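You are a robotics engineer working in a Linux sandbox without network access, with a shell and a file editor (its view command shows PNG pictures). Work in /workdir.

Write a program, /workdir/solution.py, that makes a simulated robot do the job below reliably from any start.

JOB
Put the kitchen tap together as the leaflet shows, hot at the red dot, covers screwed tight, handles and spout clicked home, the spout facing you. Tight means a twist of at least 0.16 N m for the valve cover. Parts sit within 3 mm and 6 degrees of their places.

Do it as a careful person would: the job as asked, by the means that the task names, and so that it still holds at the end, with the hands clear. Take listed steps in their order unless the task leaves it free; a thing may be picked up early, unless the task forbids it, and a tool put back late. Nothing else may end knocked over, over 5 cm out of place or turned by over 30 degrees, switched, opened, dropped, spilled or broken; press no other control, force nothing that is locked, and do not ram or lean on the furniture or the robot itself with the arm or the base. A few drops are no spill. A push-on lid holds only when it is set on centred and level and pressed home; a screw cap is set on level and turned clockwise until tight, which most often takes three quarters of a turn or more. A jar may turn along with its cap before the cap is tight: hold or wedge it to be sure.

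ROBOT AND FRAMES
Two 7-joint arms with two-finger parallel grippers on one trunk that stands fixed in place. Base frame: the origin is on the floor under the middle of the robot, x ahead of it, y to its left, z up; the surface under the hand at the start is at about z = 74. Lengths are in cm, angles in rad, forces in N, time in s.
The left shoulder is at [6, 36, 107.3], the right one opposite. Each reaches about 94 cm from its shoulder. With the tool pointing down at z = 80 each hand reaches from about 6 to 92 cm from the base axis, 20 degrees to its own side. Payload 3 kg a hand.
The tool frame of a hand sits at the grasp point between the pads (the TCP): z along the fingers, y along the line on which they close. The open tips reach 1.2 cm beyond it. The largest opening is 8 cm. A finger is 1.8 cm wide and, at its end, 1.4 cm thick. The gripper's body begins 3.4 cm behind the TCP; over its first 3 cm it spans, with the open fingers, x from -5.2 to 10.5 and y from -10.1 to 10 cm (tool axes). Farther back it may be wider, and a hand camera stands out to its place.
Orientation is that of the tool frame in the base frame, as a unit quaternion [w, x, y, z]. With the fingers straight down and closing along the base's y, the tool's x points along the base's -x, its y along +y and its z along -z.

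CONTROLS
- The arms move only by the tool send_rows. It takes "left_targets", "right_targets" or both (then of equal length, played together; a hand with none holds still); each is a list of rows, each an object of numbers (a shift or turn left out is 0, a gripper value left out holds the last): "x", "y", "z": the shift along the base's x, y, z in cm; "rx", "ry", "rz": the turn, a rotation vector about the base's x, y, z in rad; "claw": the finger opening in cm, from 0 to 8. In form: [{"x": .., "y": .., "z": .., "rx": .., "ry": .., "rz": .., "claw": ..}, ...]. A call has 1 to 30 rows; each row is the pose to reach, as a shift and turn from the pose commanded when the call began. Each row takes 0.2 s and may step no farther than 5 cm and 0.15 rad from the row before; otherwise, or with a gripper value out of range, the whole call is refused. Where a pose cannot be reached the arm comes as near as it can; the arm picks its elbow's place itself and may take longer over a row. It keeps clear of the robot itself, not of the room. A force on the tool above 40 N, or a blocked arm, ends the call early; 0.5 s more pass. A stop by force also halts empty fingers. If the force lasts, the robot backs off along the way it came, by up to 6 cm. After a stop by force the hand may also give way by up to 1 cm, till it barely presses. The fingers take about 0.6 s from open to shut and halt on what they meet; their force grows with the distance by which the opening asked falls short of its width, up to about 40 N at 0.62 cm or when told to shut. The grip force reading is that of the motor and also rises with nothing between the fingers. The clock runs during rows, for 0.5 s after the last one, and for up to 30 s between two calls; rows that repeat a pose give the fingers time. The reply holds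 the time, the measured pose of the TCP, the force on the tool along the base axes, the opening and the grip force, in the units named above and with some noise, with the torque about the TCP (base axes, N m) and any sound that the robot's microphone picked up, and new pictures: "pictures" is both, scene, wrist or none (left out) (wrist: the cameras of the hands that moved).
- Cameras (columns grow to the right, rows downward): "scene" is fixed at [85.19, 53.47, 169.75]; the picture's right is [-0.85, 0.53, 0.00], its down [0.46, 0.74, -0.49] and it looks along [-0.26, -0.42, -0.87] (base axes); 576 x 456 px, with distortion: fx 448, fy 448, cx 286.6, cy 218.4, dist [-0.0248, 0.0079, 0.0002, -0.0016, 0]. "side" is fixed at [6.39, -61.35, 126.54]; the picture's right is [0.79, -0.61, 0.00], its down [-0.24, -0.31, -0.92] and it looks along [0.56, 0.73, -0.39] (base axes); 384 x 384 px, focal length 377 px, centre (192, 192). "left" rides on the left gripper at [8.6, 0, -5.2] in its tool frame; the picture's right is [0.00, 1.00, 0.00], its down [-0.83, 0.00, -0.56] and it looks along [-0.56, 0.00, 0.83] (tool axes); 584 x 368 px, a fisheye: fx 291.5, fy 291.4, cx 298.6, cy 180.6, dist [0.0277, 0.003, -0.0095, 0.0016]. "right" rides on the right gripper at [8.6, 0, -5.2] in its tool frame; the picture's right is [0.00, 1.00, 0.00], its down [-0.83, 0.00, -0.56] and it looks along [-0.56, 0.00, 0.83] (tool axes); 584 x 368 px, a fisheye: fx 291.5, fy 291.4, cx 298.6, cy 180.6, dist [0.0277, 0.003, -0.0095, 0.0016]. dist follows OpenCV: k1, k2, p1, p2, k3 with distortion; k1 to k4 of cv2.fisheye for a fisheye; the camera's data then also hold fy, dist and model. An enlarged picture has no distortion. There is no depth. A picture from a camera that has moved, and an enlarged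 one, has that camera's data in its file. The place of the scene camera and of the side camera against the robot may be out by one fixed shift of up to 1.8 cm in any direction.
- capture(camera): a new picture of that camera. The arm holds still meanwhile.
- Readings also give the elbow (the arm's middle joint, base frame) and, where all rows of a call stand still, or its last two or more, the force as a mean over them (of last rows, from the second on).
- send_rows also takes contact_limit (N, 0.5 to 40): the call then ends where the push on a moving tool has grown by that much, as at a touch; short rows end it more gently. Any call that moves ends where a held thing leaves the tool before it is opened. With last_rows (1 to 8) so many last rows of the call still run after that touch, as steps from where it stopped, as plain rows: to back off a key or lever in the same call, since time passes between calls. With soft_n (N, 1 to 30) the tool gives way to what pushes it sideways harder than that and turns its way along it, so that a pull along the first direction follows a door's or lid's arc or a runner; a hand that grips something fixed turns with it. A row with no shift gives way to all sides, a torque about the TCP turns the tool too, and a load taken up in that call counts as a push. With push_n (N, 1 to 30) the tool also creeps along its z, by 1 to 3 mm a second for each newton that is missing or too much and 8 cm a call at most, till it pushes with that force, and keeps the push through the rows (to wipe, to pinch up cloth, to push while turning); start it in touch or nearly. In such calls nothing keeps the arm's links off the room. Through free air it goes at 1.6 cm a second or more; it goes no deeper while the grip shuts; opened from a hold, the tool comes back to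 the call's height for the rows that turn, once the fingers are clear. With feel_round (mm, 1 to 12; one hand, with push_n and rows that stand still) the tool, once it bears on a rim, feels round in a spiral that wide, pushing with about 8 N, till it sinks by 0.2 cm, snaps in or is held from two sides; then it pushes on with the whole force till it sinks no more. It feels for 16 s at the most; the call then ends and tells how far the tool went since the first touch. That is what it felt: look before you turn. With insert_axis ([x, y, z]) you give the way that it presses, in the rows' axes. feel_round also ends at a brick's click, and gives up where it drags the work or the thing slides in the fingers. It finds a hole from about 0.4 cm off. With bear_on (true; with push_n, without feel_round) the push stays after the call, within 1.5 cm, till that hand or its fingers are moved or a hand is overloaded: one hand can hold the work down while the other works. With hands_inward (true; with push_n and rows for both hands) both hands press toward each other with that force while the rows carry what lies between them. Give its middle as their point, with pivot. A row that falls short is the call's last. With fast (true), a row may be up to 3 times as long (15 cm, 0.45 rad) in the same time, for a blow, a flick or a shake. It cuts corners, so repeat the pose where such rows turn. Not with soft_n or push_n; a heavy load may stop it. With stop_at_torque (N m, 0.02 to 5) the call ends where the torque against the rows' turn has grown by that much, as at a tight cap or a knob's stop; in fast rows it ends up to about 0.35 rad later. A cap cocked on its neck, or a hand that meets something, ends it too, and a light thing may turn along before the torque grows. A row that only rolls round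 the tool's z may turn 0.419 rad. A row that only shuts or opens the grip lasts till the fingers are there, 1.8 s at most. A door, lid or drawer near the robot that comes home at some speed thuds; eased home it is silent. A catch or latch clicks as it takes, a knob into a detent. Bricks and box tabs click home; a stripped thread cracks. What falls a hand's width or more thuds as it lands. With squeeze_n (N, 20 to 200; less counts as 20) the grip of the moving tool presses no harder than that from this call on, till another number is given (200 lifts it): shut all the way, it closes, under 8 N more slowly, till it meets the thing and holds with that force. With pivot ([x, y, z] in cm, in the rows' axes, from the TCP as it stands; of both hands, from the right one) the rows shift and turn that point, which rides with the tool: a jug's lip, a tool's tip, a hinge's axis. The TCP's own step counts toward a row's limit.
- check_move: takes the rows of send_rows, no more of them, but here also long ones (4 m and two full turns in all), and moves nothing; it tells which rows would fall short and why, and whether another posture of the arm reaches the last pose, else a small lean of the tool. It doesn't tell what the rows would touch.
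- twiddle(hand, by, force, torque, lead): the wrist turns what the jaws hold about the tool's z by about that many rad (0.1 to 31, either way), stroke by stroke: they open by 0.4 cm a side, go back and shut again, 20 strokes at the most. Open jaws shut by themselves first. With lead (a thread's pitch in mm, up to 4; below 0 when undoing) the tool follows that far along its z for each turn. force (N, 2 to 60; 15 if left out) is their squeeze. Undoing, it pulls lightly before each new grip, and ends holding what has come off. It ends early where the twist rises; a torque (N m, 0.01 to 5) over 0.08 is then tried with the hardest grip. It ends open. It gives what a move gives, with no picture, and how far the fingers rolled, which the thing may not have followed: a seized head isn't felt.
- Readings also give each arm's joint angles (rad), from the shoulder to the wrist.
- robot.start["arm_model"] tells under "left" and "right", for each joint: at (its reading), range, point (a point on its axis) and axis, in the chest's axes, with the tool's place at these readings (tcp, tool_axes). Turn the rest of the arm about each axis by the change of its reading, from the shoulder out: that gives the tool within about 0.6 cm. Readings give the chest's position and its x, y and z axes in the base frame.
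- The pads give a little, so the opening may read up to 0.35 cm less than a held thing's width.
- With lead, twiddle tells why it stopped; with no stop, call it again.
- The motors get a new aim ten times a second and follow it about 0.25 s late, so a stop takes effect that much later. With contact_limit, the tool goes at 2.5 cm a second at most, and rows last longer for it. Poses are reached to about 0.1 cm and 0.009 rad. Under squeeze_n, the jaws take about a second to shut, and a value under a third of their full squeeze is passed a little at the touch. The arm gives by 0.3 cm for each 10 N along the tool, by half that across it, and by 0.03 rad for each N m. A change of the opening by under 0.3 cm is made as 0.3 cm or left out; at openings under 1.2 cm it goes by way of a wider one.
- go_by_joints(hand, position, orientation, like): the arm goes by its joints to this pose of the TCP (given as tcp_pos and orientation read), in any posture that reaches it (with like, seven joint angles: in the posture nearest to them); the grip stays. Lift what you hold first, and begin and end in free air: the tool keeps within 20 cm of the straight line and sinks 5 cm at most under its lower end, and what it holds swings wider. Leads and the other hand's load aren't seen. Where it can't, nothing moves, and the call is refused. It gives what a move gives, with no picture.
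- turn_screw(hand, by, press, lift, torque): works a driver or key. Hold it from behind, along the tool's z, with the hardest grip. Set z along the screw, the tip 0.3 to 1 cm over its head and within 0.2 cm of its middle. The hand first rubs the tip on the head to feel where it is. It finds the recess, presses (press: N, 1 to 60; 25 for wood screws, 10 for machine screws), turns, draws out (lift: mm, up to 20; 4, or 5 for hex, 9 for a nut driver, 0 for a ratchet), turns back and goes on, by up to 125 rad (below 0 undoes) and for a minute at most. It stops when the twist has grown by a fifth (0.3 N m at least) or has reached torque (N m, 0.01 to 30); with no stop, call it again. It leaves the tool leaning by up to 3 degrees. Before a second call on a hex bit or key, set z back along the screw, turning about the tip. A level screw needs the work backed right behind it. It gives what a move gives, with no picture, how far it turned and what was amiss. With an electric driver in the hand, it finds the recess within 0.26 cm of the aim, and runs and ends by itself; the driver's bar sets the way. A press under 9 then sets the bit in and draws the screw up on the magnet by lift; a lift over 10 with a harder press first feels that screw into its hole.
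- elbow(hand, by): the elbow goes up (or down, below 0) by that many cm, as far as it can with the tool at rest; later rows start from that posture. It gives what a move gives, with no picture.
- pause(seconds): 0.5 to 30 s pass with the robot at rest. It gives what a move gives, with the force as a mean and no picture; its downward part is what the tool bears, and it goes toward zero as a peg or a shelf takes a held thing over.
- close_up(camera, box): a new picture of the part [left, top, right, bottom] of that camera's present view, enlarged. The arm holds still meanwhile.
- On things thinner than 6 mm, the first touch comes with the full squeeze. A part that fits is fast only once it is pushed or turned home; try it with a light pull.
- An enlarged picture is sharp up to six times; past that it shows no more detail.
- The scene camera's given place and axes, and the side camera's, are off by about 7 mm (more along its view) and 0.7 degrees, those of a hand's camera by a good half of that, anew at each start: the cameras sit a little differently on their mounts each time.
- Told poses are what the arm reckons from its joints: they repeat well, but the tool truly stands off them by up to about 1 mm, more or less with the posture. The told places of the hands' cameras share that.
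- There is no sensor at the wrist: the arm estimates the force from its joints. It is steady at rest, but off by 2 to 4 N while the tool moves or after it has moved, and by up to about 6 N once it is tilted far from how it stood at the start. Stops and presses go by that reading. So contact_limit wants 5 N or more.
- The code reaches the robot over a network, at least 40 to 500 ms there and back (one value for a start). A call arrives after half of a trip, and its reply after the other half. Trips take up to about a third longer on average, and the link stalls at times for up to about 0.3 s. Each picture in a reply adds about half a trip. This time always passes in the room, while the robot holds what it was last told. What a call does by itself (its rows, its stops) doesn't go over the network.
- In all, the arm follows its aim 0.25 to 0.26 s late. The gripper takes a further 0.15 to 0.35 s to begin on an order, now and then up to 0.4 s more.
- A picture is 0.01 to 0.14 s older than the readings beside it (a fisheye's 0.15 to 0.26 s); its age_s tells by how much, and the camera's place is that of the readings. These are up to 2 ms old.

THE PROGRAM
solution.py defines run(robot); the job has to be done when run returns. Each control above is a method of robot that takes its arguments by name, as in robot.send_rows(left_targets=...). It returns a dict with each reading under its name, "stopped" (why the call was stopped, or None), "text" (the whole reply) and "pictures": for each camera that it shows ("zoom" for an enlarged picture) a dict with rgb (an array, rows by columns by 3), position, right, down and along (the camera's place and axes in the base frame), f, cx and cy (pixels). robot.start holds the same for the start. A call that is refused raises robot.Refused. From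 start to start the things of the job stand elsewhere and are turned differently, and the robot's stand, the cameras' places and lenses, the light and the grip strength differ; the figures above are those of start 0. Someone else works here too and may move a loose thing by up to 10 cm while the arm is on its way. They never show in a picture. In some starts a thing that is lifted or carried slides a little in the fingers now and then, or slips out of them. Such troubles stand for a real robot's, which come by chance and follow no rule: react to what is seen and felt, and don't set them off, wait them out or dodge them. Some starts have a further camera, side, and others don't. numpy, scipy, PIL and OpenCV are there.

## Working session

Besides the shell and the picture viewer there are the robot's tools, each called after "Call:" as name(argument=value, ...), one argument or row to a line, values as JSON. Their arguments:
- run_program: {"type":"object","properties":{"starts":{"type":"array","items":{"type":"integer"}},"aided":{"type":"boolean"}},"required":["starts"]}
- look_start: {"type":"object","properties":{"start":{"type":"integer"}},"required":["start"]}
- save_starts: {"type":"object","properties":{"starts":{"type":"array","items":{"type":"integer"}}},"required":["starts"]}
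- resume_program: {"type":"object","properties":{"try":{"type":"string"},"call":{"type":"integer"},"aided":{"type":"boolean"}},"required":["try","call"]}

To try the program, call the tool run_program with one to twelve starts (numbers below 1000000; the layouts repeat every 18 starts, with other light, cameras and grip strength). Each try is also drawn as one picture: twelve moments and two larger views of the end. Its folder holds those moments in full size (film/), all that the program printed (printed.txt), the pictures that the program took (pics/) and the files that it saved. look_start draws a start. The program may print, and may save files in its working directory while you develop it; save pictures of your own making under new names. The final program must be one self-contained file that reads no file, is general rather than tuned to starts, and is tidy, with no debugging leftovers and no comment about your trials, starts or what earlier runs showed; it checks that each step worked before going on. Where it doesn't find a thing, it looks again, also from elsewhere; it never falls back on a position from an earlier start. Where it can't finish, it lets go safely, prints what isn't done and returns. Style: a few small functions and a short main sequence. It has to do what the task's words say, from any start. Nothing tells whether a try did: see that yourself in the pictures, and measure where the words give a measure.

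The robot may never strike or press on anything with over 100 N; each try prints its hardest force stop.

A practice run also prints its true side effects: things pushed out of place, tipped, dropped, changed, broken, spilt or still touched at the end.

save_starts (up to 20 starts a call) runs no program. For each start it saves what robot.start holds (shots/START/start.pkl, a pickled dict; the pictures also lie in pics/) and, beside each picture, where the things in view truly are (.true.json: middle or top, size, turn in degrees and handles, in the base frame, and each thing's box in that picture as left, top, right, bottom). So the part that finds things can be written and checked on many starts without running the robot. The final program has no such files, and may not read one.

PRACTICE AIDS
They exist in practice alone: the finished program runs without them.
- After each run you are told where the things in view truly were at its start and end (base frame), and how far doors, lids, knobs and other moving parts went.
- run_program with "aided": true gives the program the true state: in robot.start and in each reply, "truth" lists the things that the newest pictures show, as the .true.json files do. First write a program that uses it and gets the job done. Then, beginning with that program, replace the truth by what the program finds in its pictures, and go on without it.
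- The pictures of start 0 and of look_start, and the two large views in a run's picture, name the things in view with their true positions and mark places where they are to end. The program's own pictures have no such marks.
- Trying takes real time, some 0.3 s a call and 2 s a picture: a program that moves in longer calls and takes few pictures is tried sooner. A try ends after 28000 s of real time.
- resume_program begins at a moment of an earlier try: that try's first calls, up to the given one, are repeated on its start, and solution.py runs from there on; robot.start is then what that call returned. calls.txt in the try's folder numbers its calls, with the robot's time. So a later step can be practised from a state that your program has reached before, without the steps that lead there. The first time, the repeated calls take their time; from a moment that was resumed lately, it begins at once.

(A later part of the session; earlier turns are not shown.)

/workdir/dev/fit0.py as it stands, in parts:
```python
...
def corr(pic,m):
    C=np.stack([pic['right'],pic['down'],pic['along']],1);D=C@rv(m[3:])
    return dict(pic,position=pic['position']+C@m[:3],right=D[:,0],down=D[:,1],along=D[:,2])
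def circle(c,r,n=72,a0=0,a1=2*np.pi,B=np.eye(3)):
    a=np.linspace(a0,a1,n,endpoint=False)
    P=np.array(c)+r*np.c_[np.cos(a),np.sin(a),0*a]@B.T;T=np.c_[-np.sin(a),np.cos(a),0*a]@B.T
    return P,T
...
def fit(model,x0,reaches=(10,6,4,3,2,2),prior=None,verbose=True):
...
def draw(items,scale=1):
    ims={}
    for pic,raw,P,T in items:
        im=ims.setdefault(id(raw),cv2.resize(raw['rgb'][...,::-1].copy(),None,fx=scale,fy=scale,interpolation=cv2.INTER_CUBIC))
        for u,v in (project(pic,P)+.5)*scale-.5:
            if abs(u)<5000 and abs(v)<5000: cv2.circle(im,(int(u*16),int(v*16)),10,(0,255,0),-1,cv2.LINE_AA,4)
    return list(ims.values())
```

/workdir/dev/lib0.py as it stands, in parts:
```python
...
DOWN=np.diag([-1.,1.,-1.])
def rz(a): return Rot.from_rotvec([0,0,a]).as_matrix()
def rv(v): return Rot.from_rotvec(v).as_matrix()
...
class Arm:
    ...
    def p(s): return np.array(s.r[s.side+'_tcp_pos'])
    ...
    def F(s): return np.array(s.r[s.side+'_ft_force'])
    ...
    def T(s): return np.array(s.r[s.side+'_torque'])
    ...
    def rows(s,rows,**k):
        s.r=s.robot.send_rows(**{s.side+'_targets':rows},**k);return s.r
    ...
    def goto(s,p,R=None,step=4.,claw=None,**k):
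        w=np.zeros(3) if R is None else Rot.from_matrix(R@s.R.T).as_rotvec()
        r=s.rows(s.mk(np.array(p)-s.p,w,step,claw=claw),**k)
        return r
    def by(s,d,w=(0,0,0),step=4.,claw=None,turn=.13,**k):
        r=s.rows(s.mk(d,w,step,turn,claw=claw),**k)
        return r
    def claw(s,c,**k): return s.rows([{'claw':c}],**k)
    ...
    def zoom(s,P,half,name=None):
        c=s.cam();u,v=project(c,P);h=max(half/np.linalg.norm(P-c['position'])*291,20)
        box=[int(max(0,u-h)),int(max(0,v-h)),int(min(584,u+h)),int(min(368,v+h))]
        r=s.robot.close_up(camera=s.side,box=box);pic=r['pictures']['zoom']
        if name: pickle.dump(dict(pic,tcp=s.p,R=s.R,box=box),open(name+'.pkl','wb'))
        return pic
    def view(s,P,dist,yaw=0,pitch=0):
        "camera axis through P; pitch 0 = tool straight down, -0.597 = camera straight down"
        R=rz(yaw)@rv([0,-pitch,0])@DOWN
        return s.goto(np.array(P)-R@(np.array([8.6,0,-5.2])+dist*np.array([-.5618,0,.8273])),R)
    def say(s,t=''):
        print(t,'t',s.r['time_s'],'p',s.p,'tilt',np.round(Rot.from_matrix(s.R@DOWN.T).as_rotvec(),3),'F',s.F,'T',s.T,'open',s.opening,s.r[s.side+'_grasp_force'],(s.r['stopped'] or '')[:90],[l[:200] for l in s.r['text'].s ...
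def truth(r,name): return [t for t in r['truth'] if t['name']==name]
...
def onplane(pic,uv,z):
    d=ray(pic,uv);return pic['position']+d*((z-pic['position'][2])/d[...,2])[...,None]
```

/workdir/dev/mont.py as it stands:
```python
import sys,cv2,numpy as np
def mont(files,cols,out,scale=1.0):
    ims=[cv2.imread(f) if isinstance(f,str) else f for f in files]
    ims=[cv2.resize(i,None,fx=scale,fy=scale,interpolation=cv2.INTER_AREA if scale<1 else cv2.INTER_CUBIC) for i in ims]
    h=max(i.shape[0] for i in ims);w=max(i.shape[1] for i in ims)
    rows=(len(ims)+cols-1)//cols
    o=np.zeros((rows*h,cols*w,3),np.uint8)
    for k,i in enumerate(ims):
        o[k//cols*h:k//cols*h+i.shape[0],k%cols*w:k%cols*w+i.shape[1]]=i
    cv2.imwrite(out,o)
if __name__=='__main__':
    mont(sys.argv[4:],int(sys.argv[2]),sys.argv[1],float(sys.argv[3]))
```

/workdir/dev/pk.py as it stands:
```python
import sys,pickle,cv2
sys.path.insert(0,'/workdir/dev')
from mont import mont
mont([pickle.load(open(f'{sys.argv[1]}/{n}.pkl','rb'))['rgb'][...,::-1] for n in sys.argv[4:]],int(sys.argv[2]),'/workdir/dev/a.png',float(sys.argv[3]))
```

Call:
resume_program(
  try="runs/006_start0",
  call=134,
  aided=true,
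)

```text
start 0: the program ran to its end; ended at 420 s after 58 calls; force stops 0; side effects: tap cover cold is still touched; picture: runs/007_start0/film.png
truly, at the start (base frame, cm): hot tap valve middle [79.9, 9.4, 77.0], turned 50.0 degrees; cold tap valve middle [52.1, 29.0, 77.0], turned -117.0 degrees; spout bush middle [57.3, 22.6, 75.4], turned -11.0 degrees; valve cover middle [71.6, 47.5, 75.3], turned -61.0 degrees; hot tap handle middle [45.9, 3.0, 75.6], turned 135.0 degrees; valve cover middle [54.7, 43.4, 75.3], turned -149.0 degrees; cold tap handle middle [50.8, -12.5, 75.6], turned -40.0 degrees; tap spout middle [69.8, -16.6, 75.2], turned -122.0 degrees
truly, at the end (base frame, cm): hot tap valve middle [64.5, 21.5, 85.5], turned 60.0 degrees; cold tap valve middle [64.5, 6.5, 85.5], turned -121.0 degrees; spout bush middle [57.3, 22.6, 75.4], turned -11.0 degrees; valve cover middle [64.5, 21.5, 85.1], turned -62.0 degrees; hot tap handle middle [45.9, 3.0, 75.6], turned 135.0 degrees; valve cover middle [64.5, 6.5, 85.1], turned -27.0 degrees; cold tap handle middle [50.8, -12.5, 75.6], turned -40.0 degrees; tap spout middle [69.8, -16.6, 75.2], turned -122.0 degrees; tap leaflet middle [94.4, 16.0, 87.3], turned -90.0 degrees
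1.2 0.01 []; 1.1 0.05 []; 0.99 0.09 []; 0.9 0.01 []; 0.8 -0.06 []; 0.0
0.7 -0.02 []; 0.6 0.11 []; 0.51 0.24 []; 0.4 0.34 []; 0.31 0.79 []; -27.0
0.22 0.71 []; 0.11 0.45 []; 0.01 0.24 []; -0.1 0.19 []; -0.2 0.25 []; -27.0
-0.28 0.75 []; -0.39 0.46 []; -0.49 0.32 []; -0.6 0.22 []; -0.7 -0.03 []; -27.0
-0.78 0.77 []; -0.89 0.57 []; -0.99 0.42 []; -1.1 0.21 []; -1.2 0.15 []; -27.0
-1.28 0.9 []; -1.38 0.53 []; -1.49 0.3 []; -1.59 0.29 []; -1.7 0.11 []; -27.0
-1.78 0.76 []; -1.88 0.68 []; -1.99 0.34 []; -2.09 0.32 []; -2.2 0.15 []; -27.0
-2.29 0.35 []; -2.38 0.76 []; -2.49 0.47 []; -2.59 0.39 []; -2.69 0.18 []; -27.0
-2.8 0.0 []; -2.88 0.79 []; -2.99 0.5 []; -3.09 0.48 []; 3.09 0.42 []; -27.0
 t 419.9 p [64.27  6.53 85.89] tilt [3.000e-03 1.200e-02 3.086e+00] F [-7.5  1.7  5.1] T [-0.2   0.03  0.42] open 3.72 39.9  []
```

```bash
cd /workdir; cat > dev/e1.py <<'E'
def run(robot):
    L=Arm(robot,'left');Rr=Arm(robot,'right')
    L.claw(5.5);L.by([0,0,10]);L.by([0,0,0],[0,0,2.6])
    hot,cold,mid=[64.53,21.49],[64.55,6.49],[64.54,13.99]
    for name,P,yaw,post in (('hot',[45.9,3.0],0,hot),('cold',[50.8,-12.5],5,cold)):
        R=rz(np.radians(yaw))@DOWN
        L.goto([*P,98],R,claw=5);L.goto([*P,82],R);L.goto([*P,76.4],R,step=1.5);L.say('down')
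        L.claw(0);L.say('grip')
        L.by([0,0,21]);L.rows([{}]*2);L.zoom(L.p-[0,0,.5],3.5,name+'_held');L.say('up')
        R=rz(-np.pi/4)@DOWN
        L.goto([*post,97],R);L.goto([*post,92],R);L.goto([*post,92],R);L.say('above')
        L.by([0,0,-4],step=.3,contact_limit=6);L.say('on');L.zoom(L.p-[0,0,1],4,name+'_in')
        for i in range(14):
            L.rows([{'z':-.1}]*3);print(L.p[2],L.F,[l for l in L.r['text'].split('\n')[-2:] if not l.startswith(('left','right','chest'))])
            if L.F[2]>28: break
        L.say();print([k for k in L.r if not k.startswith(('left_','right_','chest'))])
        L.by([0,0,.7]);L.say()
        L.claw(5);L.by([0,0,8]);L.zoom(np.array([*post,88]),4,name+'_done');print(truth(robot.capture(camera='scene'),name+' tap handle'))
    P=[57.3,22.6];R=rv([0,-.35,0])@DOWN
    L.goto([50,22.6,99],R,claw=5);L.goto([53,22.6,88],R);L.goto([56.3,22.6,80],R);L.goto([*P,77.0],R,step=1);L.say('down');L.claw(0);L.say('grip')
    L.by([-3,0,8]);L.by([0,0,12]);L.zoom(L.p-[0,0,.5],3.5,'bush_held')
    R=rz(-1.1)@R
    L.goto([*mid,97],R);L.goto([*mid,88],R);L.goto([*mid,88],R);L.say()
    L.by([0,0,-4],step=.3,contact_limit=6);L.say('on');L.zoom(L.p-[0,0,1],4,'bush_in')
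    for i in range(8):
        L.rows([{'z':-.1}]*3);print(L.p[2],L.F,[l for l in L.r['text'].split('\n')[-2:] if not l.startswith(('left','right','chest'))])
        if L.F[2]>20: break
    L.by([0,0,.4]);L.claw(4.5);L.by([0,0,10]);L.zoom(np.array([*mid,85]),4,'bush_done');print(truth(robot.capture(camera='scene'),'spout bush'))
    L.goto([45,35,105],DOWN)
    C=np.array([64.5,10,79]);k=0
    Rr.goto([50,-10,108],DOWN)
    for yaw,pitch,dist in ((0,0,42),(0,-.3,32),(1.5,-.2,33),(-.6,-.1,36)):
        Rr.view(C,dist,yaw,pitch);Rr.rows([{}]*2);Rr.say();Rr.zoom(C+[0,4,0],14,f'rboard{k}');k+=1
    C=np.array([70,-16.6,75]);k=0
    for yaw,pitch,dist in ((0,0,35),(0,-.3,28),(1.5,-.2,28)):
        Rr.view(C-[2,0,0],dist,yaw,pitch);Rr.rows([{}]*2);Rr.say();Rr.zoom(C,11,f'spout{k}');Rr.zoom(np.array([64,-9,75]),4,f'tip{k}');k+=1
E
cat dev/lib0.py dev/e1.py > solution.py;  tail -1 runs/007_start0/calls.txt
```

```text
192 420.0 s capture
```

Call:
resume_program(
  try="runs/007_start0",
  call=191,
  aided=true,
)

```text
start 0: the program ran to its end; ended at 568 s after 117 calls; force stops 0; side effects: none; picture: runs/008_start0/film.png
truly, at the start (base frame, cm): hot tap valve middle [79.9, 9.4, 77.0], turned 50.0 degrees; cold tap valve middle [52.1, 29.0, 77.0], turned -117.0 degrees; spout bush middle [57.3, 22.6, 75.4], turned -11.0 degrees; valve cover middle [71.6, 47.5, 75.3], turned -61.0 degrees; hot tap handle middle [45.9, 3.0, 75.6], turned 135.0 degrees; valve cover middle [54.7, 43.4, 75.3], turned -149.0 degrees; cold tap handle middle [50.8, -12.5, 75.6], turned -40.0 degrees; tap spout middle [69.8, -16.6, 75.2], turned -122.0 degrees
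truly, at the end (base frame, cm): cold tap valve middle [64.5, 6.5, 85.5], turned -120.0 degrees; spout bush middle [64.6, 14.0, 84.7], turned -74.0 degrees; valve cover middle [64.5, 21.5, 85.1], turned -62.0 degrees; hot tap handle middle [64.6, 21.5, 88.6], turned 90.0 degrees; valve cover middle [64.5, 6.5, 85.1], turned -27.0 degrees; cold tap handle middle [64.5, 6.5, 88.6], turned -90.0 degrees; tap spout middle [69.8, -16.6, 75.2], turned -122.0 degrees
 [-1.6  0.9  7.6] []
89.5 [-0.8  0.4  9.1] []
89.5 [-2.8  1.8 11.4] []
89.48 [-2.2  1.5 12.7] []
89.42 [-4.7  2.7 15.1] ['heard: snap']
89.42 [-4.8  2.9 16.4] []
89.42 [-5.6  3.2 18.3] []
89.42 [-7.1  2.4 20.2] []
89.42 [-6.9  4.  22.2] []
89.42 [-8.5  3.1 24.1] []
89.42 [-9.   3.5 25.9] []
 t 498.8 p [64.59  6.43 89.42] tilt [-0.006  0.    -0.789] F [-9.   3.5 25.9] T [-0.21  0.17  0.17] open 2.68 40.0  []
['stopped', 'text', 'time_s', "left joints allow a turn about the tool's z of", 'truth', 'pictures']
 t 499.6 p [64.58  6.44 89.42] tilt [-0.006 -0.002 -0.789] F [-1.6 -0.8 11.5] T [-0.31 -0.07  0.15] open 2.68 40.0  []
[{'name': 'cold tap handle', 'centre': [64.5, 6.5, 88.6], 'size': [5.8, 5.8, 3.2], 'yaw': -90.0, 'tilt': 0, 'foot_top_z': [87.0, 90.2]}]
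down t 509.2 p [57.33 22.55 76.95] tilt [ 0.    -0.35  -0.006] F [ 0.4 -0.4  1.5] T [-0.07  0.1   0.05] open 4.96 0.1  []
grip t 510.9 p [57.34 22.62 77.03] tilt [ 0.    -0.35  -0.004] F [ 0.5 -0.4  0.9] T [-0.08  0.01  0.03] open 3.24 40.2  []
 t 518.2 p [64.54 13.96 87.94] tilt [-0.19  -0.311 -1.087] F [ 0.7 -0.2  0.7] T [-0.14  0.07  0.11] open 3.24 39.7  []
on t 520.4 p [64.55 13.96 86.43] tilt [-0.192 -0.313 -1.087] F [1.  0.6 1.7] T [-0.15  0.08  0.04] open 3.24 39.8 stopped in row 8 (left hand): the force on the tool changed by as much as was asked; the c []
86.43 [0.2 0.5 4.4] []
86.43 [-0.4  0.6  6.5] []
86.43 [-1.1  0.5  8.7] []
86.41 [-1.7  0.8 10.5] []
86.31 [-1.   0.1 10.9] []
86.31 [-0.9  0.1 10.9] []
86.31 [ 0.6 -0.7 12.5] []
86.28 [-0.1 -0.4 14.7] []
[{'name': 'spout bush', 'centre': [64.6, 14.0, 84.7], 'size': [3.4, 3.4, 2.9], 'yaw': -74.0, 'tilt': 0, 'foot_top_z': [83.2, 86.2]}]
 t 543.4 p [ 49.49  10.09 108.64] tilt [0. 0. 0.] F [ 0.9 -0.5  0.8] T [-0.04  0.14  0.01] open 8.0 0.0  []
 t 546.2 p [ 61.86   9.96 102.07] tilt [0.    0.299 0.004] F [ 0.1  0.6 -0.9] T [-0.24 -0.03  0.18] open 8.0 0.1  []
 t 550.4 p [ 64.1    4.71 102.6 ] tilt [-0.15   0.161  1.491] F [ 0.9  0.5 -0.3] T [-0.4   0.15 -0.02] open 8.0 0.1  []
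 t 555.8 p [ 57.05  15.17 104.65] tilt [ 0.03   0.093 -0.603] F [-0.9 -1.6 -0.5] T [-0.01  0.05  0.13] open 8.0 0.1  []
 t 559.4 p [ 56.93 -16.64  98.76] tilt [-0.006  0.002  0.002] F [1.  1.6 0.1] T [-0.4   0.23  0.3 ] open 8.0 0.0  []
 t 563.4 p [ 66.48 -16.55  94.23] tilt [ 0.002  0.301 -0.002] F [-0.3  0.4  1.4] T [-0.16 -0.06  0.33] open 8.0 0.0  []
 t 567.9 p [ 67.72 -20.05  94.05] tilt [-0.15   0.163  1.497] F [-0.9 -0.1 -1.1] T [-0.07 -0.13 -0.1 ] open 8.0 0.1  []
```

```bash
cd /workdir; head -34 runs/008_start0/printed.txt | cut -c1-170;  python3 dev/pk.py runs/008_start0 4 0.75 hot_held hot_in hot_done bush_held bush_in bush_done spout1 tip0
```

```text
down t 432.1 p [45.95  2.98 76.44] tilt [ 0.004  0.008 -0.006] F [1.4 0.4 0.7] T [-0.17  0.03  0.08] open 5.04 0.2  []
grip t 434.0 p [45.91  3.   76.4 ] tilt [0.004 0.006 0.004] F [ 0.7 -0.3  0.6] T [-0.02 -0.05  0.1 ] open 2.68 40.0  []
up t 436.8 p [45.88  3.   97.46] tilt [0.004 0.006 0.004] F [ 0.3 -0.3 -0.7] T [-0.2  -0.02  0.08] open 2.68 39.5  []
above t 441.0 p [64.57 21.49 92.05] tilt [ 0.002  0.004 -0.788] F [ 0.7 -1.4 -0.9] T [0.13 0.02 0.07] open 2.68 40.0  []
on t 443.9 p [64.61 21.52 89.52] tilt [ 0.     0.002 -0.788] F [0.2 0.4 0.8] T [-0.28 -0.08 -0.01] open 2.68 40.2 stopped in row 11 (left hand): the force on the tool cha
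89.52 [0.  0.5 2.9] []
89.51 [-0.9  0.5  5. ] []
89.5 [0.2 0.3 6.5] []
89.5 [-1.9  1.1  9.3] []
89.5 [-1.2  0.8 10.7] []
89.5 [-1.7  0.7 12.8] []
89.49 [-2.4  1.  14.7] []
89.49 [-3.1  1.3 16.8] []
89.49 [-4.1  1.5 18.9] []
89.48 [-4.7  1.8 21. ] []
89.48 [-4.7  1.8 21. ] []
89.4 [-8.   3.6 23.8] ['heard: snap']
89.4 [-8.8  3.7 25.9] []
89.4 [-9.4  4.  27.9] []
 t 461.0 p [64.58 21.46 89.4 ] tilt [ 0.004 -0.002 -0.789] F [-9.4  4.  27.9] T [-0.4   0.19  0.04] open 2.68 39.7  []
['stopped', 'text', 'time_s', "left joints allow a turn about the tool's z of", 'truth', 'pictures']
 t 461.8 p [64.57 21.47 89.39] tilt [ 0.002 -0.004 -0.789] F [-2.4  0.9 13.4] T [-0.37 -0.05  0.06] open 2.68 39.6  []
[{'name': 'hot tap handle', 'centre': [64.6, 21.5, 88.6], 'size': [5.8, 5.8, 3.2], 'yaw': 90.0, 'tilt': 0, 'foot_top_z': [87.0, 90.2]}]
down t 470.8 p [ 50.85 -12.48  76.4 ] tilt [-0.004 -0.004  0.088] F [0.  0.7 0. ] T [-0.2  -0.09  0.07] open 4.96 0.0  []
grip t 472.0 p [ 50.86 -12.47  76.41] tilt [-0.006 -0.004  0.088] F [-0.2  0.7  0. ] T [-0.21 -0.1   0.07] open 2.68 40.1  []
up t 474.8 p [ 50.82 -12.47  97.38] tilt [-0.006 -0.004  0.088] F [ 1.1  0.  -1.5] T [-0.17  0.11  0.02] open 2.68 40.0  []
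above t 478.8 p [64.56  6.49 91.98] tilt [-0.004  0.    -0.789] F [ 0.4  0.2 -0.4] T [-0.12 -0.02  0.04] open 2.68 40.0  []
on t 481.7 p [64.62  6.48 89.53] tilt [-0.004  0.    -0.789] F [-0.1  0.   0.5] T [-0.23 -0.06  0.08] open 2.68 40.3 stopped in row 11 (left hand): the force on the tool 
89.52 [0.1 0.  2.2] []
89.52 [-0.6  0.4  4.2] []
89.51 [-1.2  0.8  6.2] []
89.51 [-1.6  0.9  7.6] []
89.5 [-0.8  0.4  9.1] []
89.5 [-2.8  1.8 11.4] []
```

View /workdir/dev/a.png

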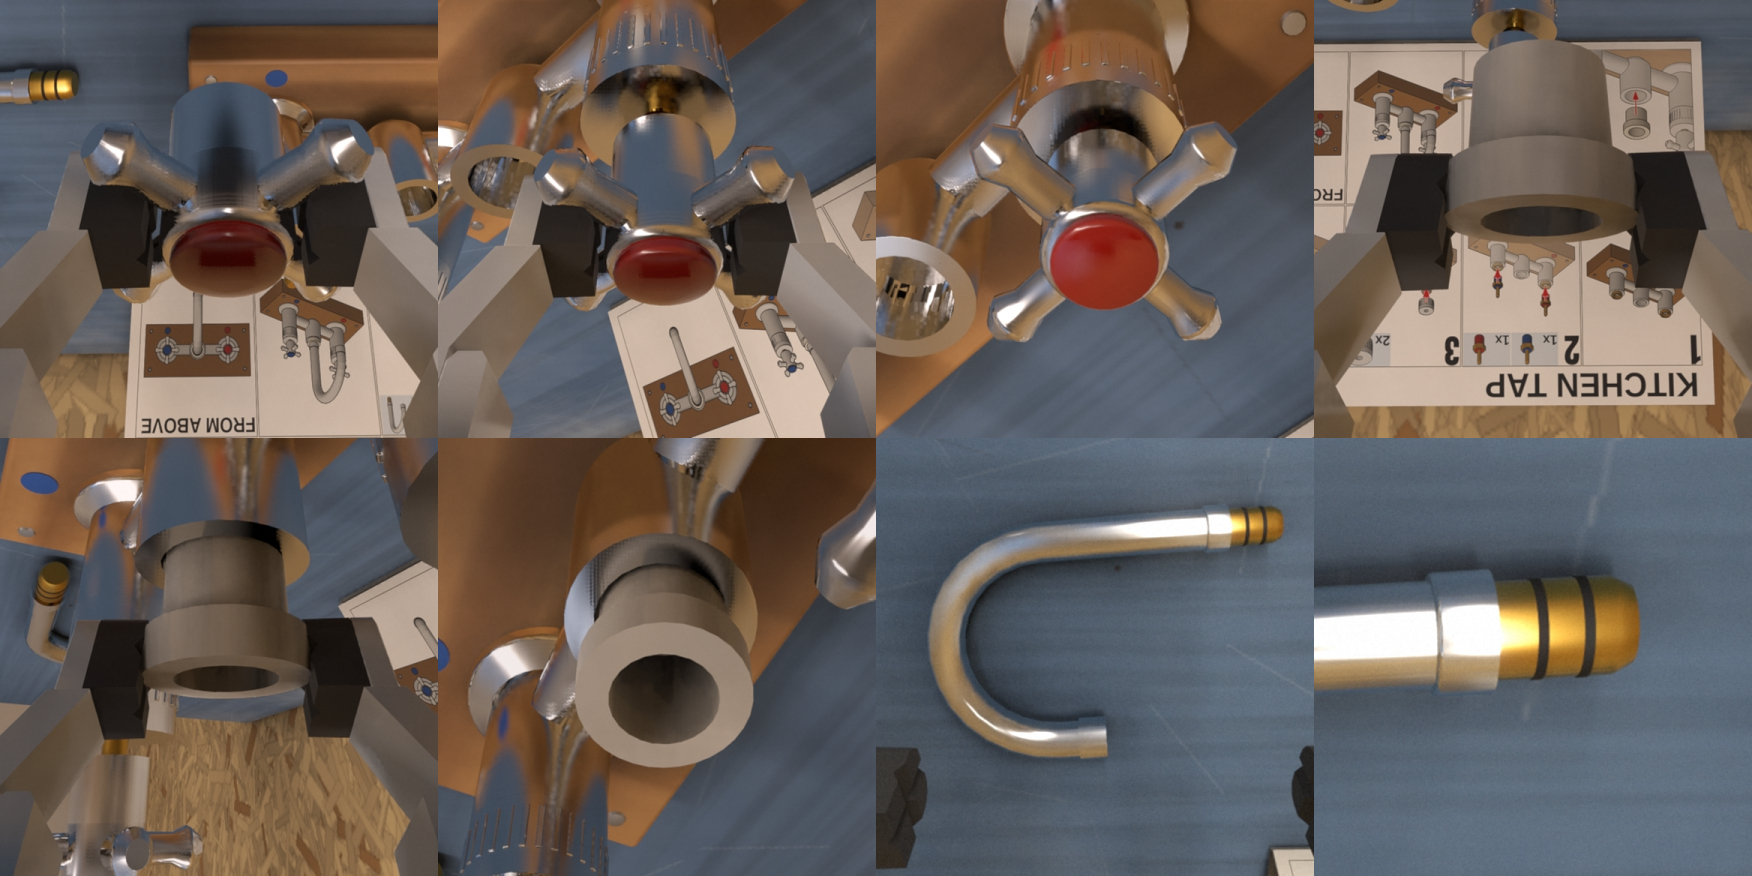

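```bash
cd /workdir/dev; cat > m3.py <<'E'
from fit0 import *
from mont import mont
np.set_printoptions(precision=3,suppress=True,linewidth=150)
def L(n,r='008'): return pickle.load(open(f'../runs/{r}_start0/{n}.pkl','rb'))
pics=[L(f'rboard{k}') for k in range(4)]
def model(x):
    B=rz(x[8]);o=np.array([x[6],x[7],0]);cs=[circle(o+B@[-4.1,s*7.5,77.8],.7,36) for s in (1,-1)]
    P=np.vstack([c[0] for c in cs]);T=np.vstack([c[1] for c in cs])
    return [(corr(p,x[:6]),p,P,T) for p in pics]
x=fit(model,[0]*6+[64.54,14,0],(12,8,6,4,3,2,2),prior=lambda x:np.r_[x[:3]*.3,x[3:6]*10]);print(x);m=x[:6]
ims=draw(model(x))[:2]
sp=[L(f'spout{k}') for k in range(3)]+[L(f'tip{k}') for k in range(3)]
def sil(cam,C,T,r):
    v=C-cam;n=np.cross(v,T);n/=np.linalg.norm(n,axis=1,keepdims=True)
    return np.vstack([C+n*r[:,None],C-n*r[:,None]]),np.vstack([T,T])
names='x y yaw z leg R r rb rc rolly'.split()
def model(x):
    d=dict(zip(names,x));B=rz(d['yaw'])@rv([0,d['rolly'],0]);o=np.array([d['x'],d['y'],d['z']])
    # origin at the tip, leg along -y, arc to +x
    s=np.r_[np.linspace(.7,2.5,10),np.linspace(2.9,3.8,5),np.linspace(4.3,12.5,30)]
    C=np.c_[0*s,-s,0*s];T=np.c_[0*s,-1+0*s,0*s];r=np.r_[[d['rb']]*10,[d['rc']]*5,[d['r']]*30]
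    a=np.linspace(0,np.pi,60);C=np.vstack([C,np.c_[d['R']*(1-np.cos(a)),-d['leg']-d['R']*np.sin(a),0*a]]);T=np.vstack([T,np.c_[np.sin(a),-np.cos(a),0*a]]);r=np.r_[r,[d['r']]*60]
    out=[]
    for p in sp:
        c=corr(p,m);P,TT=sil(c['position'],o+C@B.T,T@B.T,r)
        E=circle([0,0,0],.7,12,0,np.pi,B=np.array([[1,0,0],[0,0,-1],[0,1,0.]]))
        out.append((c,p,np.vstack([P,o+E[0]@B.T]),np.vstack([TT,E[1]@B.T])))
    return out
c=corr(sp[1],m)
f=lambda uv:onplane(c,(np.array(uv,float)-[876,438])/.75,75.15)
pts=f([(1283,524),(1229,527),(1207,528),(930,640),(1106,740),(1080,738),(1030,545)]);print(pts)
x=fit(model,[pts[0,0],pts[0,1],.06,75.15,13,5.5,1.1,1,1.25,0],(14,10,8,6,4,3,2));print({k:round(float(v),3) for k,v in zip(names,x)})
B=rz(x[2]);print((pts-[x[0],x[1],x[3]])@B)
d=draw(model(x));mont(ims[:1]+[d[0],d[1],d[4]],4,'a.png',.8)
E
python3 m3.py
```

```text
median res 0.208 n 294
[-0.302  0.47  -0.807  0.006  0.006  0.004 64.515 14.023 -0.002]
[[ 63.176  -6.654  75.15 ]
 [ 63.32   -9.543  75.15 ]
 [ 63.366 -10.722  75.15 ]
 [ 69.606 -26.152  75.15 ]
 [ 76.106 -16.134  75.15 ]
 [ 75.954 -17.709  75.15 ]
 [ 64.224 -20.242  75.15 ]]
median res 0.889 n 808
{'x': 63.087, 'y': -6.98, 'yaw': 0.079, 'z': 75.37, 'leg': 12.911, 'R': 5.978, 'r': 0.821, 'rb': 0.973, 'rc': 1.237, 'rolly': 0.065}
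[[  0.115   0.318  -0.22 ]
 [  0.031  -2.574  -0.22 ]
 [ -0.016  -3.753  -0.22 ]
 [  4.991 -19.626  -0.22 ]
 [ 12.259 -10.149  -0.22 ]
 [ 11.984 -11.708  -0.22 ]
 [  0.091 -13.311  -0.22 ]]
```

View /workdir/dev/a.png

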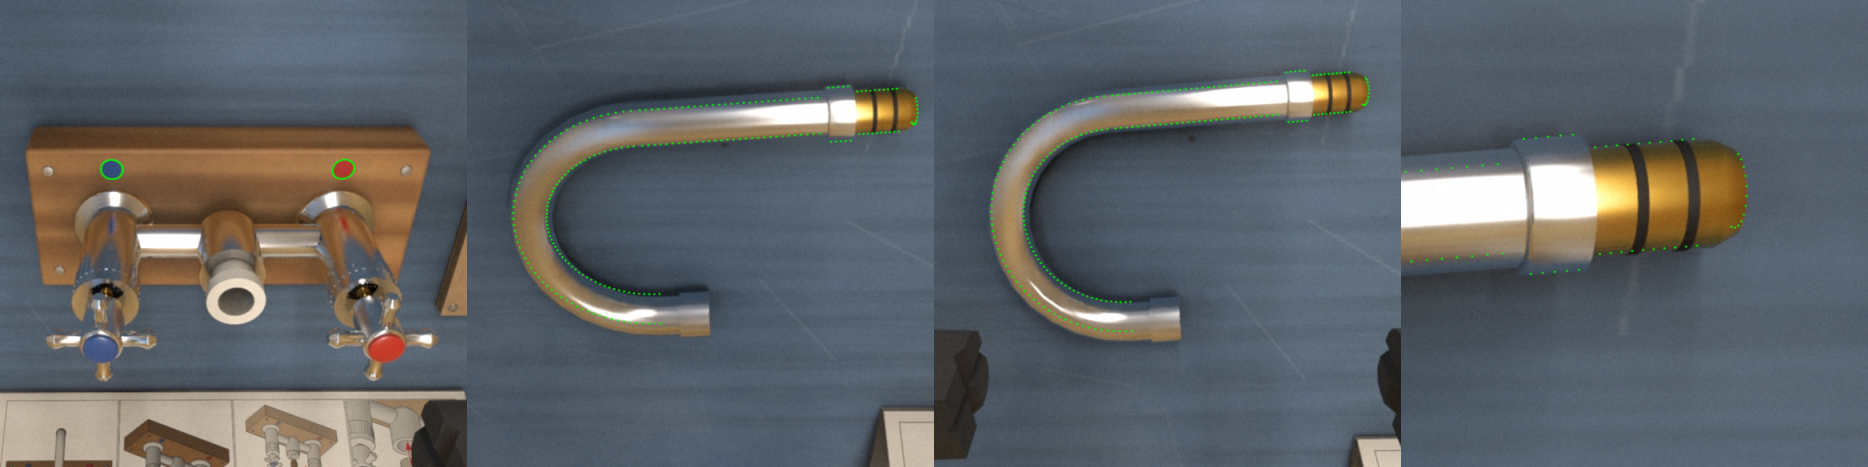

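```bash
cd /workdir/dev; cat > kin.py <<'E'
from lib0 import *
from scipy.optimize import least_squares
np.set_printoptions(precision=2,suppress=True,linewidth=150)
d=pickle.load(open('/workdir/shots/0/start.pkl','rb'));AM=d['arm_model']
def fk(side,q):
    m=AM[side];R=np.eye(3);t=np.zeros(3)
    for a,p,dq in zip(m['axis'],m['point'],np.array(q)-m['at']):
        Q=rv(np.array(a)*dq);p=np.array(p);t=t+R@(p-Q@p);R=R@Q
    return R@m['tcp']+t+[0,0,107.3],R@np.array(m['tool_axes']).T
def ik(side,p,R,q0,w=.05):
    lo,hi=np.array(AM[side]['range']).T
    def f(q):
        a,B=fk(side,q);return np.r_[a-p,20*Rot.from_matrix(B@R.T).as_rotvec(),w*(q-q0)*[1,1,3,1,1,1,1]]
    s=least_squares(f,np.clip(q0,lo+.01,hi-.01),bounds=(lo,hi),max_nfev=60);return s.x,np.linalg.norm(s.fun[:6])
def path(side,poses,q):
    p0,R0=fk(side,q)
    for p,R in poses:
        w=Rot.from_matrix(R@R0.T).as_rotvec();e=0
        for t in np.linspace(0,1,7)[1:]:
            q,err=ik(side,p0+(np.array(p)-p0)*t,rv(w*t)@R0,q);e=max(e,err)
        print('  ',q,round(e,2));p0,R0=np.array(p),R
    return q
if __name__=='__main__':
    print(AM['right']['range'])
    for G,M in (([64,-19,75.4],[64.5,14,95]),([78,-36,75.4],[77,-3,95]),([66,-38,75.4],[64,-5,95])):
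      for lean in (.35,):
        for sgn in (1,-1):
            print(G,sgn);q=np.array(AM['right']['at'])
            Rg=rv([lean,0,0])@rz(np.pi/2)@DOWN
            Rf=rv(np.pi*np.array([0,1,-1])/2**.5)@Rg
            up=np.array([G[0]-5,G[1],105.])
            path('right',[(G,Rg),(up,Rg),(up,rv([.7,0,0])@rz(np.pi/2+sgn*1.57)@DOWN),(np.array(M)+[0,-10,10],Rf),(M,Rf)],q)
E
python3 kin.py
```

```text
[[-2.86234, 2.86234], [-1.72788, 1.72788], [-2.86234, 2.86234], [0.10472, 3.03687], [-2.86234, 2.86234], [-0.57596, 3.12414], [-3.64774, 2.07694]]
[64, -19, 75.4] 1
   [ 0.07  0.7   0.19  1.99  0.54  0.44 -1.85] 0.0
   [ 0.04  0.02  0.18  2.14  0.42  0.95 -1.59] 0.0
   [-0.04  0.03  0.17  2.17  0.84  1.02 -3.49] 0.0
   [-0.69  1.73  1.64  1.89 -1.21  0.59 -3.65] 2.51
   [-0.42  1.73  1.46  1.68 -1.27  0.36 -3.65] 2.94
[64, -19, 75.4] -1
   [ 0.07  0.7   0.19  1.99  0.54  0.44 -1.85] 0.0
   [ 0.04  0.02  0.18  2.14  0.42  0.95 -1.59] 0.0
   [-0.03  0.03  0.17  2.17  0.84  1.02 -0.35] 0.0
   [0.24 0.41 0.2  1.81 1.46 0.98 1.02] 0.0
   [0.4  0.71 0.21 1.6  1.56 0.84 0.92] 0.0
[78, -36, 75.4] 1
   [-0.17  1.    0.14  1.37  0.31  0.83 -1.88] 0.0
   [-0.21  0.41  0.14  1.58  0.31  1.2  -1.77] 0.0
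   [-0.33  0.47  0.19  1.55  0.63  1.31 -3.52] 0.0
   [-0.84  1.73  1.74  1.72 -1.16  0.81 -3.65] 7.92
   [-0.66  1.73  1.53  1.64 -1.26  0.54 -3.65] 7.89
[78, -36, 75.4] -1
   [-0.17  1.    0.14  1.37  0.31  0.83 -1.88] 0.0
   [-0.21  0.41  0.14  1.58  0.31  1.2  -1.77] 0.0
   [-0.27  0.47  0.12  1.54  0.66  1.33 -0.39] 0.0
   [-0.02  0.66  0.14  1.43  1.22  1.29  1.12] 0.0
   [0.13 0.86 0.15 1.34 1.31 1.12 1.04] 0.0
[66, -38, 75.4] 1
   [-0.21  0.71  0.13  1.93  0.48  0.6  -2.09] 0.0
   [-0.26  0.06  0.13  2.06  0.38  1.1  -1.89] 0.0
   [-0.79  0.15  0.57  2.02  0.64  1.24 -3.65] 0.01
   [-1.16  1.73  1.66  2.16 -1.13  0.73 -3.65] 5.67
   [-0.94  1.73  1.43  2.07 -1.31  0.46 -3.65] 5.54
[66, -38, 75.4] -1
   [-0.21  0.71  0.13  1.93  0.48  0.6  -2.09] 0.0
   [-0.26  0.06  0.13  2.06  0.38  1.1  -1.89] 0.0
   [-0.35  0.13  0.11  2.02  0.7   1.28 -0.55] 0.0
   [-0.06  0.27  0.14  2.    1.31  1.27  0.92] 0.0
   [0.12 0.49 0.15 1.94 1.47 1.09 0.78] 0.0
```

```bash
cd /workdir; cat > dev/e1.py <<'E'
def heard(r): return [l for l in r['text'].split('\n') if l.startswith('heard')]
def run(robot):
    L=Arm(robot,'left');Rr=Arm(robot,'right')
    Rr.goto([55,-30,105]);Rr.goto([55,-30,105],rz(1.65)@DOWN)
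    mid=[64.54,13.99];R=rz(-1.1)@DOWN
    L.goto([*mid,98],R,claw=1.5);L.goto([*mid,88.5],R)
    L.by([0,0,-2],step=.3,contact_limit=6);L.say('on')
    for i in range(20):
        L.rows([{'z':-.2}]*3);print(L.p[2],L.F,heard(L.r))
        if L.F[2]>30: break
    L.by([0,0,12]);L.zoom(np.array([*mid,85]),4,'bush_done');print(truth(robot.capture(camera='scene'),'spout bush'))
    L.goto([50,35,105],DOWN)
    tip=np.array([63.17,-6.8,75.2]);B=rz(.07);G=tip+B@[0,-12.4,.2]
    Rg=B@rv([.35,0,0])@rz(np.pi/2)@DOWN
    Rr.goto(G+[0,0,12],Rg,claw=5);Rr.goto(G+[0,0,3],Rg);Rr.goto(G,Rg,step=.5,contact_limit=8);Rr.say('down');Rr.claw(0);Rr.say('grip')
    G=Rr.p;Rg=Rr.R;tip_t=Rg.T@(tip-G)
    Rr.by([0,0,10]);Rr.say('up');print(truth(robot.capture(camera='scene'),'tap spout'))
    Rr.goto([58,-25,108]);Rr.goto([58,-25,108],rv([.7,0,0])@DOWN)
    Rf=rv(np.pi*np.array([0,1,-1])/2**.5)@B.T@Rg
    Rr.goto([60,-5,108],Rf);Rr.say();Rr.rows([{}]*2);robot.capture(camera='right');print(truth(robot.capture(camera='scene'),'tap spout'))
    T=np.array([*mid,93.]);Rr.goto(T-Rf@tip_t,Rf);T[2]=86.5;Rr.goto(T-Rf@tip_t,Rf);Rr.rows([{}]*2);Rr.say('above');print(truth(robot.capture(camera='scene'),'tap spout'))
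    robot.capture(camera='right');robot.capture(camera='side')
    L.view([*mid,87],32,-.5,.3);L.say();L.zoom(np.array([*mid,87]),4,'gap0');L.zoom(np.array([*mid,92]),13,'gap1')
    L.goto([45,35,105],DOWN)
    Rr.by([0,0,-5],step=.3,contact_limit=6);Rr.say('on')
    for i in range(25):
        Rr.rows([{'z':-.15}]*3);print(Rr.p,Rr.F,Rr.T,heard(Rr.r))
        if Rr.F[2]>30: break
    Rr.by([0,0,1]);Rr.say();Rr.claw(5);Rr.by(-8*Rr.R[:,2]);print(truth(robot.capture(camera='scene'),'tap spout'))
E
cat dev/lib0.py dev/e1.py > solution.py;  tail -1 runs/008_start0/calls.txt
```

```text
308 568.2 s close_up
```

Call:
resume_program(
  try="runs/008_start0",
  call=306,
  aided=true,
)

```text
start 0: the program ran to its end; ended at 648 s after 64 calls; force stops 0; side effects: none; picture: runs/009_start0/film.png
truly, at the start (base frame, cm): hot tap valve middle [79.9, 9.4, 77.0], turned 50.0 degrees; cold tap valve middle [52.1, 29.0, 77.0], turned -117.0 degrees; spout bush middle [57.3, 22.6, 75.4], turned -11.0 degrees; valve cover middle [71.6, 47.5, 75.3], turned -61.0 degrees; hot tap handle middle [45.9, 3.0, 75.6], turned 135.0 degrees; valve cover middle [54.7, 43.4, 75.3], turned -149.0 degrees; cold tap handle middle [50.8, -12.5, 75.6], turned -40.0 degrees; tap spout middle [69.8, -16.6, 75.2], turned -122.0 degrees
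truly, at the end (base frame, cm): hot tap valve middle [64.6, 21.5, 85.5], turned 59.0 degrees; cold tap valve middle [64.5, 6.5, 85.5], turned -120.0 degrees; spout bush middle [64.5, 14.0, 83.2], turned -74.0 degrees; valve cover middle [64.5, 21.5, 85.1], turned -62.0 degrees; hot tap handle middle [64.6, 21.5, 88.6], turned 90.0 degrees; valve cover middle [64.5, 6.5, 85.1], turned -27.0 degrees; cold tap handle middle [64.5, 6.5, 88.6], turned -90.0 degrees; tap spout middle [58.5, 13.9, 91.9], turned -89.0 degrees; tap leaflet middle [94.4, 16.0, 87.3], turned -90.0 degrees
3.2], 'size': [3.4, 3.4, 2.9], 'yaw': -74.0, 'tilt': 0, 'foot_top_z': [81.8, 84.7]}]
down t 602.4 p [ 64.03 -19.12  75.44] tilt [ 0.284 -0.266  1.622] F [0.5 0.4 2.3] T [-0.15  0.08  0.23] open 5.0 0.0  []
grip t 604.4 p [ 64.03 -19.11  75.45] tilt [ 0.286 -0.266  1.624] F [0.6 1.1 1.8] T [-0.23  0.12  0.22] open 2.16 39.8  []
up t 605.6 p [ 63.97 -19.18  85.3 ] tilt [ 0.293 -0.263  1.618] F [ 1.3  0.1 -3.8] T [-0.14  0.24  0.13] open 2.16 40.0  []
[{'name': 'tap spout', 'centre': [69.7, -16.7, 85.1], 'size': [2.5, 14.5, 20.1], 'yaw': -94.0, 'tilt': 91, 'foot_top_z': [83.6, 86.5]}]
 t 614.1 p [ 59.95  -4.99 107.97] tilt [ 0.95   0.945 -1.359] F [ 4.   1.  -2.5] T [-0.18  0.08  0.78] open 2.16 39.7  []
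[{'name': 'tap spout', 'centre': [54.1, -4.7, 106.0], 'size': [2.5, 14.5, 20.1], 'yaw': -90.0, 'tilt': 1, 'foot_top_z': [95.9, 116.0]}]
above t 619.1 p [64.58 13.78 98.85] tilt [ 0.945  0.954 -1.349] F [ 2.   0.7 -2.5] T [0.   0.02 0.66] open 2.16 39.6  []
[{'name': 'tap spout', 'centre': [58.7, 14.0, 96.8], 'size': [2.5, 14.5, 20.1], 'yaw': -89.0, 'tilt': 1, 'foot_top_z': [86.7, 106.9]}]
 t 621.2 p [ 51.14  21.28 104.59] tilt [-0.065 -0.292 -0.507] F [0.4 0.  0.3] T [-0.24  0.03  0.08] open 1.52 0.0  []
on t 627.4 p [64.5  13.81 94.16] tilt [ 0.946  0.956 -1.348] F [3.2 0.4 1.8] T [0.02 0.11 0.91] open 2.16 39.8 stopped in row 17 (right hand): the force on the tool changed by as much as was asked; the []
[64.5  13.8  94.15] [3.2 0.3 3.9] [0.03 0.1  0.92] []
[64.5  13.8  94.14] [2.6 0.  7.6] [0.02 0.14 0.91] []
[64.5  13.8  94.14] [ 2.5 -0.3  9.7] [-0.01  0.15  0.92] []
[64.51 13.81 94.13] [ 1.1 -0.8 12.7] [0.09 0.27 0.77] []
[64.51 13.81 94.12] [ 0.9 -1.1 14.6] [0.06 0.3  0.78] []
[64.51 13.82 94.12] [ 0.8 -1.2 16.5] [0.05 0.33 0.78] []
[64.35 13.76 93.96] [-4.9 -6.1 17.2] [-0.05  0.25  0.66] ['heard: snap']
[64.35 13.76 93.96] [-4.  -5.3 19.4] [0.06 0.16 0.73] []
[64.35 13.76 93.96] [-4.  -5.3 21.3] [-0.06  0.12  0.83] []
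[64.35 13.76 93.96] [-4.2 -5.8 24.6] [0.16 0.08 0.87] []
[64.36 13.76 93.95] [-4.8 -6.4 26.6] [0.06 0.12 0.87] []
[64.36 13.77 93.9 ] [-5.5 -6.7 29.5] [0.11 0.16 0.8 ] []
[64.34 13.83 93.73] [-7.1 -8.2 28.5] [ 0.1  -0.07  0.97] []
[64.34 13.84 93.71] [-5.7 -6.5 31.7] [ 0.16 -0.05  0.9 ] []
 t 645.1 p [64.34 13.84 93.7 ] tilt [ 0.96   0.958 -1.334] F [-2.  -3.4 12.9] T [ 0.32 -0.28  0.95] open 2.16 40.2  []
[{'name': 'tap spout', 'centre': [58.5, 13.9, 91.9], 'size': [2.5, 14.5, 20.1], 'yaw': -89.0, 'tilt': 0, 'foot_top_z': [81.9, 102.0]}]
```

```bash
cd /workdir; head -23 runs/009_start0/printed.txt | cut -c1-120; cd runs/009_start0; ls pics | grep png | tr '\n' ' '; python3 ../../dev/mont.py ../../dev/a.png 3 0.9 $(ls pics/*.png | tail -5) film/11*
```

```text
on t 576.1 p [64.58 14.02 87.36] tilt [ 0.002 -0.004 -1.1  ] F [-0.5 -0.9  1.5] T [-0.06 -0.09  0.09] open 1.52 0.0 stop
87.36 [-0.9  1.2  6. ] []
87.36 [-2.2  1.8 10.2] []
87.35 [-4.5  1.  14.1] []
87.19 [-4.8  1.8 15.1] []
87.18 [-5.7  2.6 17.9] []
87.03 [-6.7  3.2 19.4] []
86.81 [-6.9  4.3 19.7] []
86.64 [-6.   4.2 20.1] []
86.45 [-5.5  4.  19.8] []
86.18 [-5.7  3.9 19.1] []
86.05 [-5.5  3.6 19.5] []
85.93 [-6.6  4.3 22.3] []
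85.93 [-8.3  5.4 27.3] []
85.93 [-9.8  6.1 31.5] []
[{'name': 'spout bush', 'centre': [64.5, 14.0, 83.2], 'size': [3.4, 3.4, 2.9], 'yaw': -74.0, 'tilt': 0, 'foot_top_z': [8
down t 602.4 p [ 64.03 -19.12  75.44] tilt [ 0.284 -0.266  1.622] F [0.5 0.4 2.3] T [-0.15  0.08  0.23] open 5.0 0.0  []
grip t 604.4 p [ 64.03 -19.11  75.45] tilt [ 0.286 -0.266  1.624] F [0.6 1.1 1.8] T [-0.23  0.12  0.22] open 2.16 39.8  
up t 605.6 p [ 63.97 -19.18  85.3 ] tilt [ 0.293 -0.263  1.618] F [ 1.3  0.1 -3.8] T [-0.14  0.24  0.13] open 2.16 40.0 
[{'name': 'tap spout', 'centre': [69.7, -16.7, 85.1], 'size': [2.5, 14.5, 20.1], 'yaw': -94.0, 'tilt': 91, 'foot_top_z':
 t 614.1 p [ 59.95  -4.99 107.97] tilt [ 0.95   0.945 -1.359] F [ 4.   1.  -2.5] T [-0.18  0.08  0.78] open 2.16 39.7  [
[{'name': 'tap spout', 'centre': [54.1, -4.7, 106.0], 'size': [2.5, 14.5, 20.1], 'yaw': -90.0, 'tilt': 1, 'foot_top_z': 
above t 619.1 p [64.58 13.78 98.85] tilt [ 0.945  0.954 -1.349] F [ 2.   0.7 -2.5] T [0.   0.02 0.66] open 2.16 39.6  []
368_zoom.png 369_scene.png 376_scene.png 381_right.png 382_scene.png 386_scene.png 387_right.png 388_side.png 390_zoom.png 391_zoom.png 411_scene.png 
```

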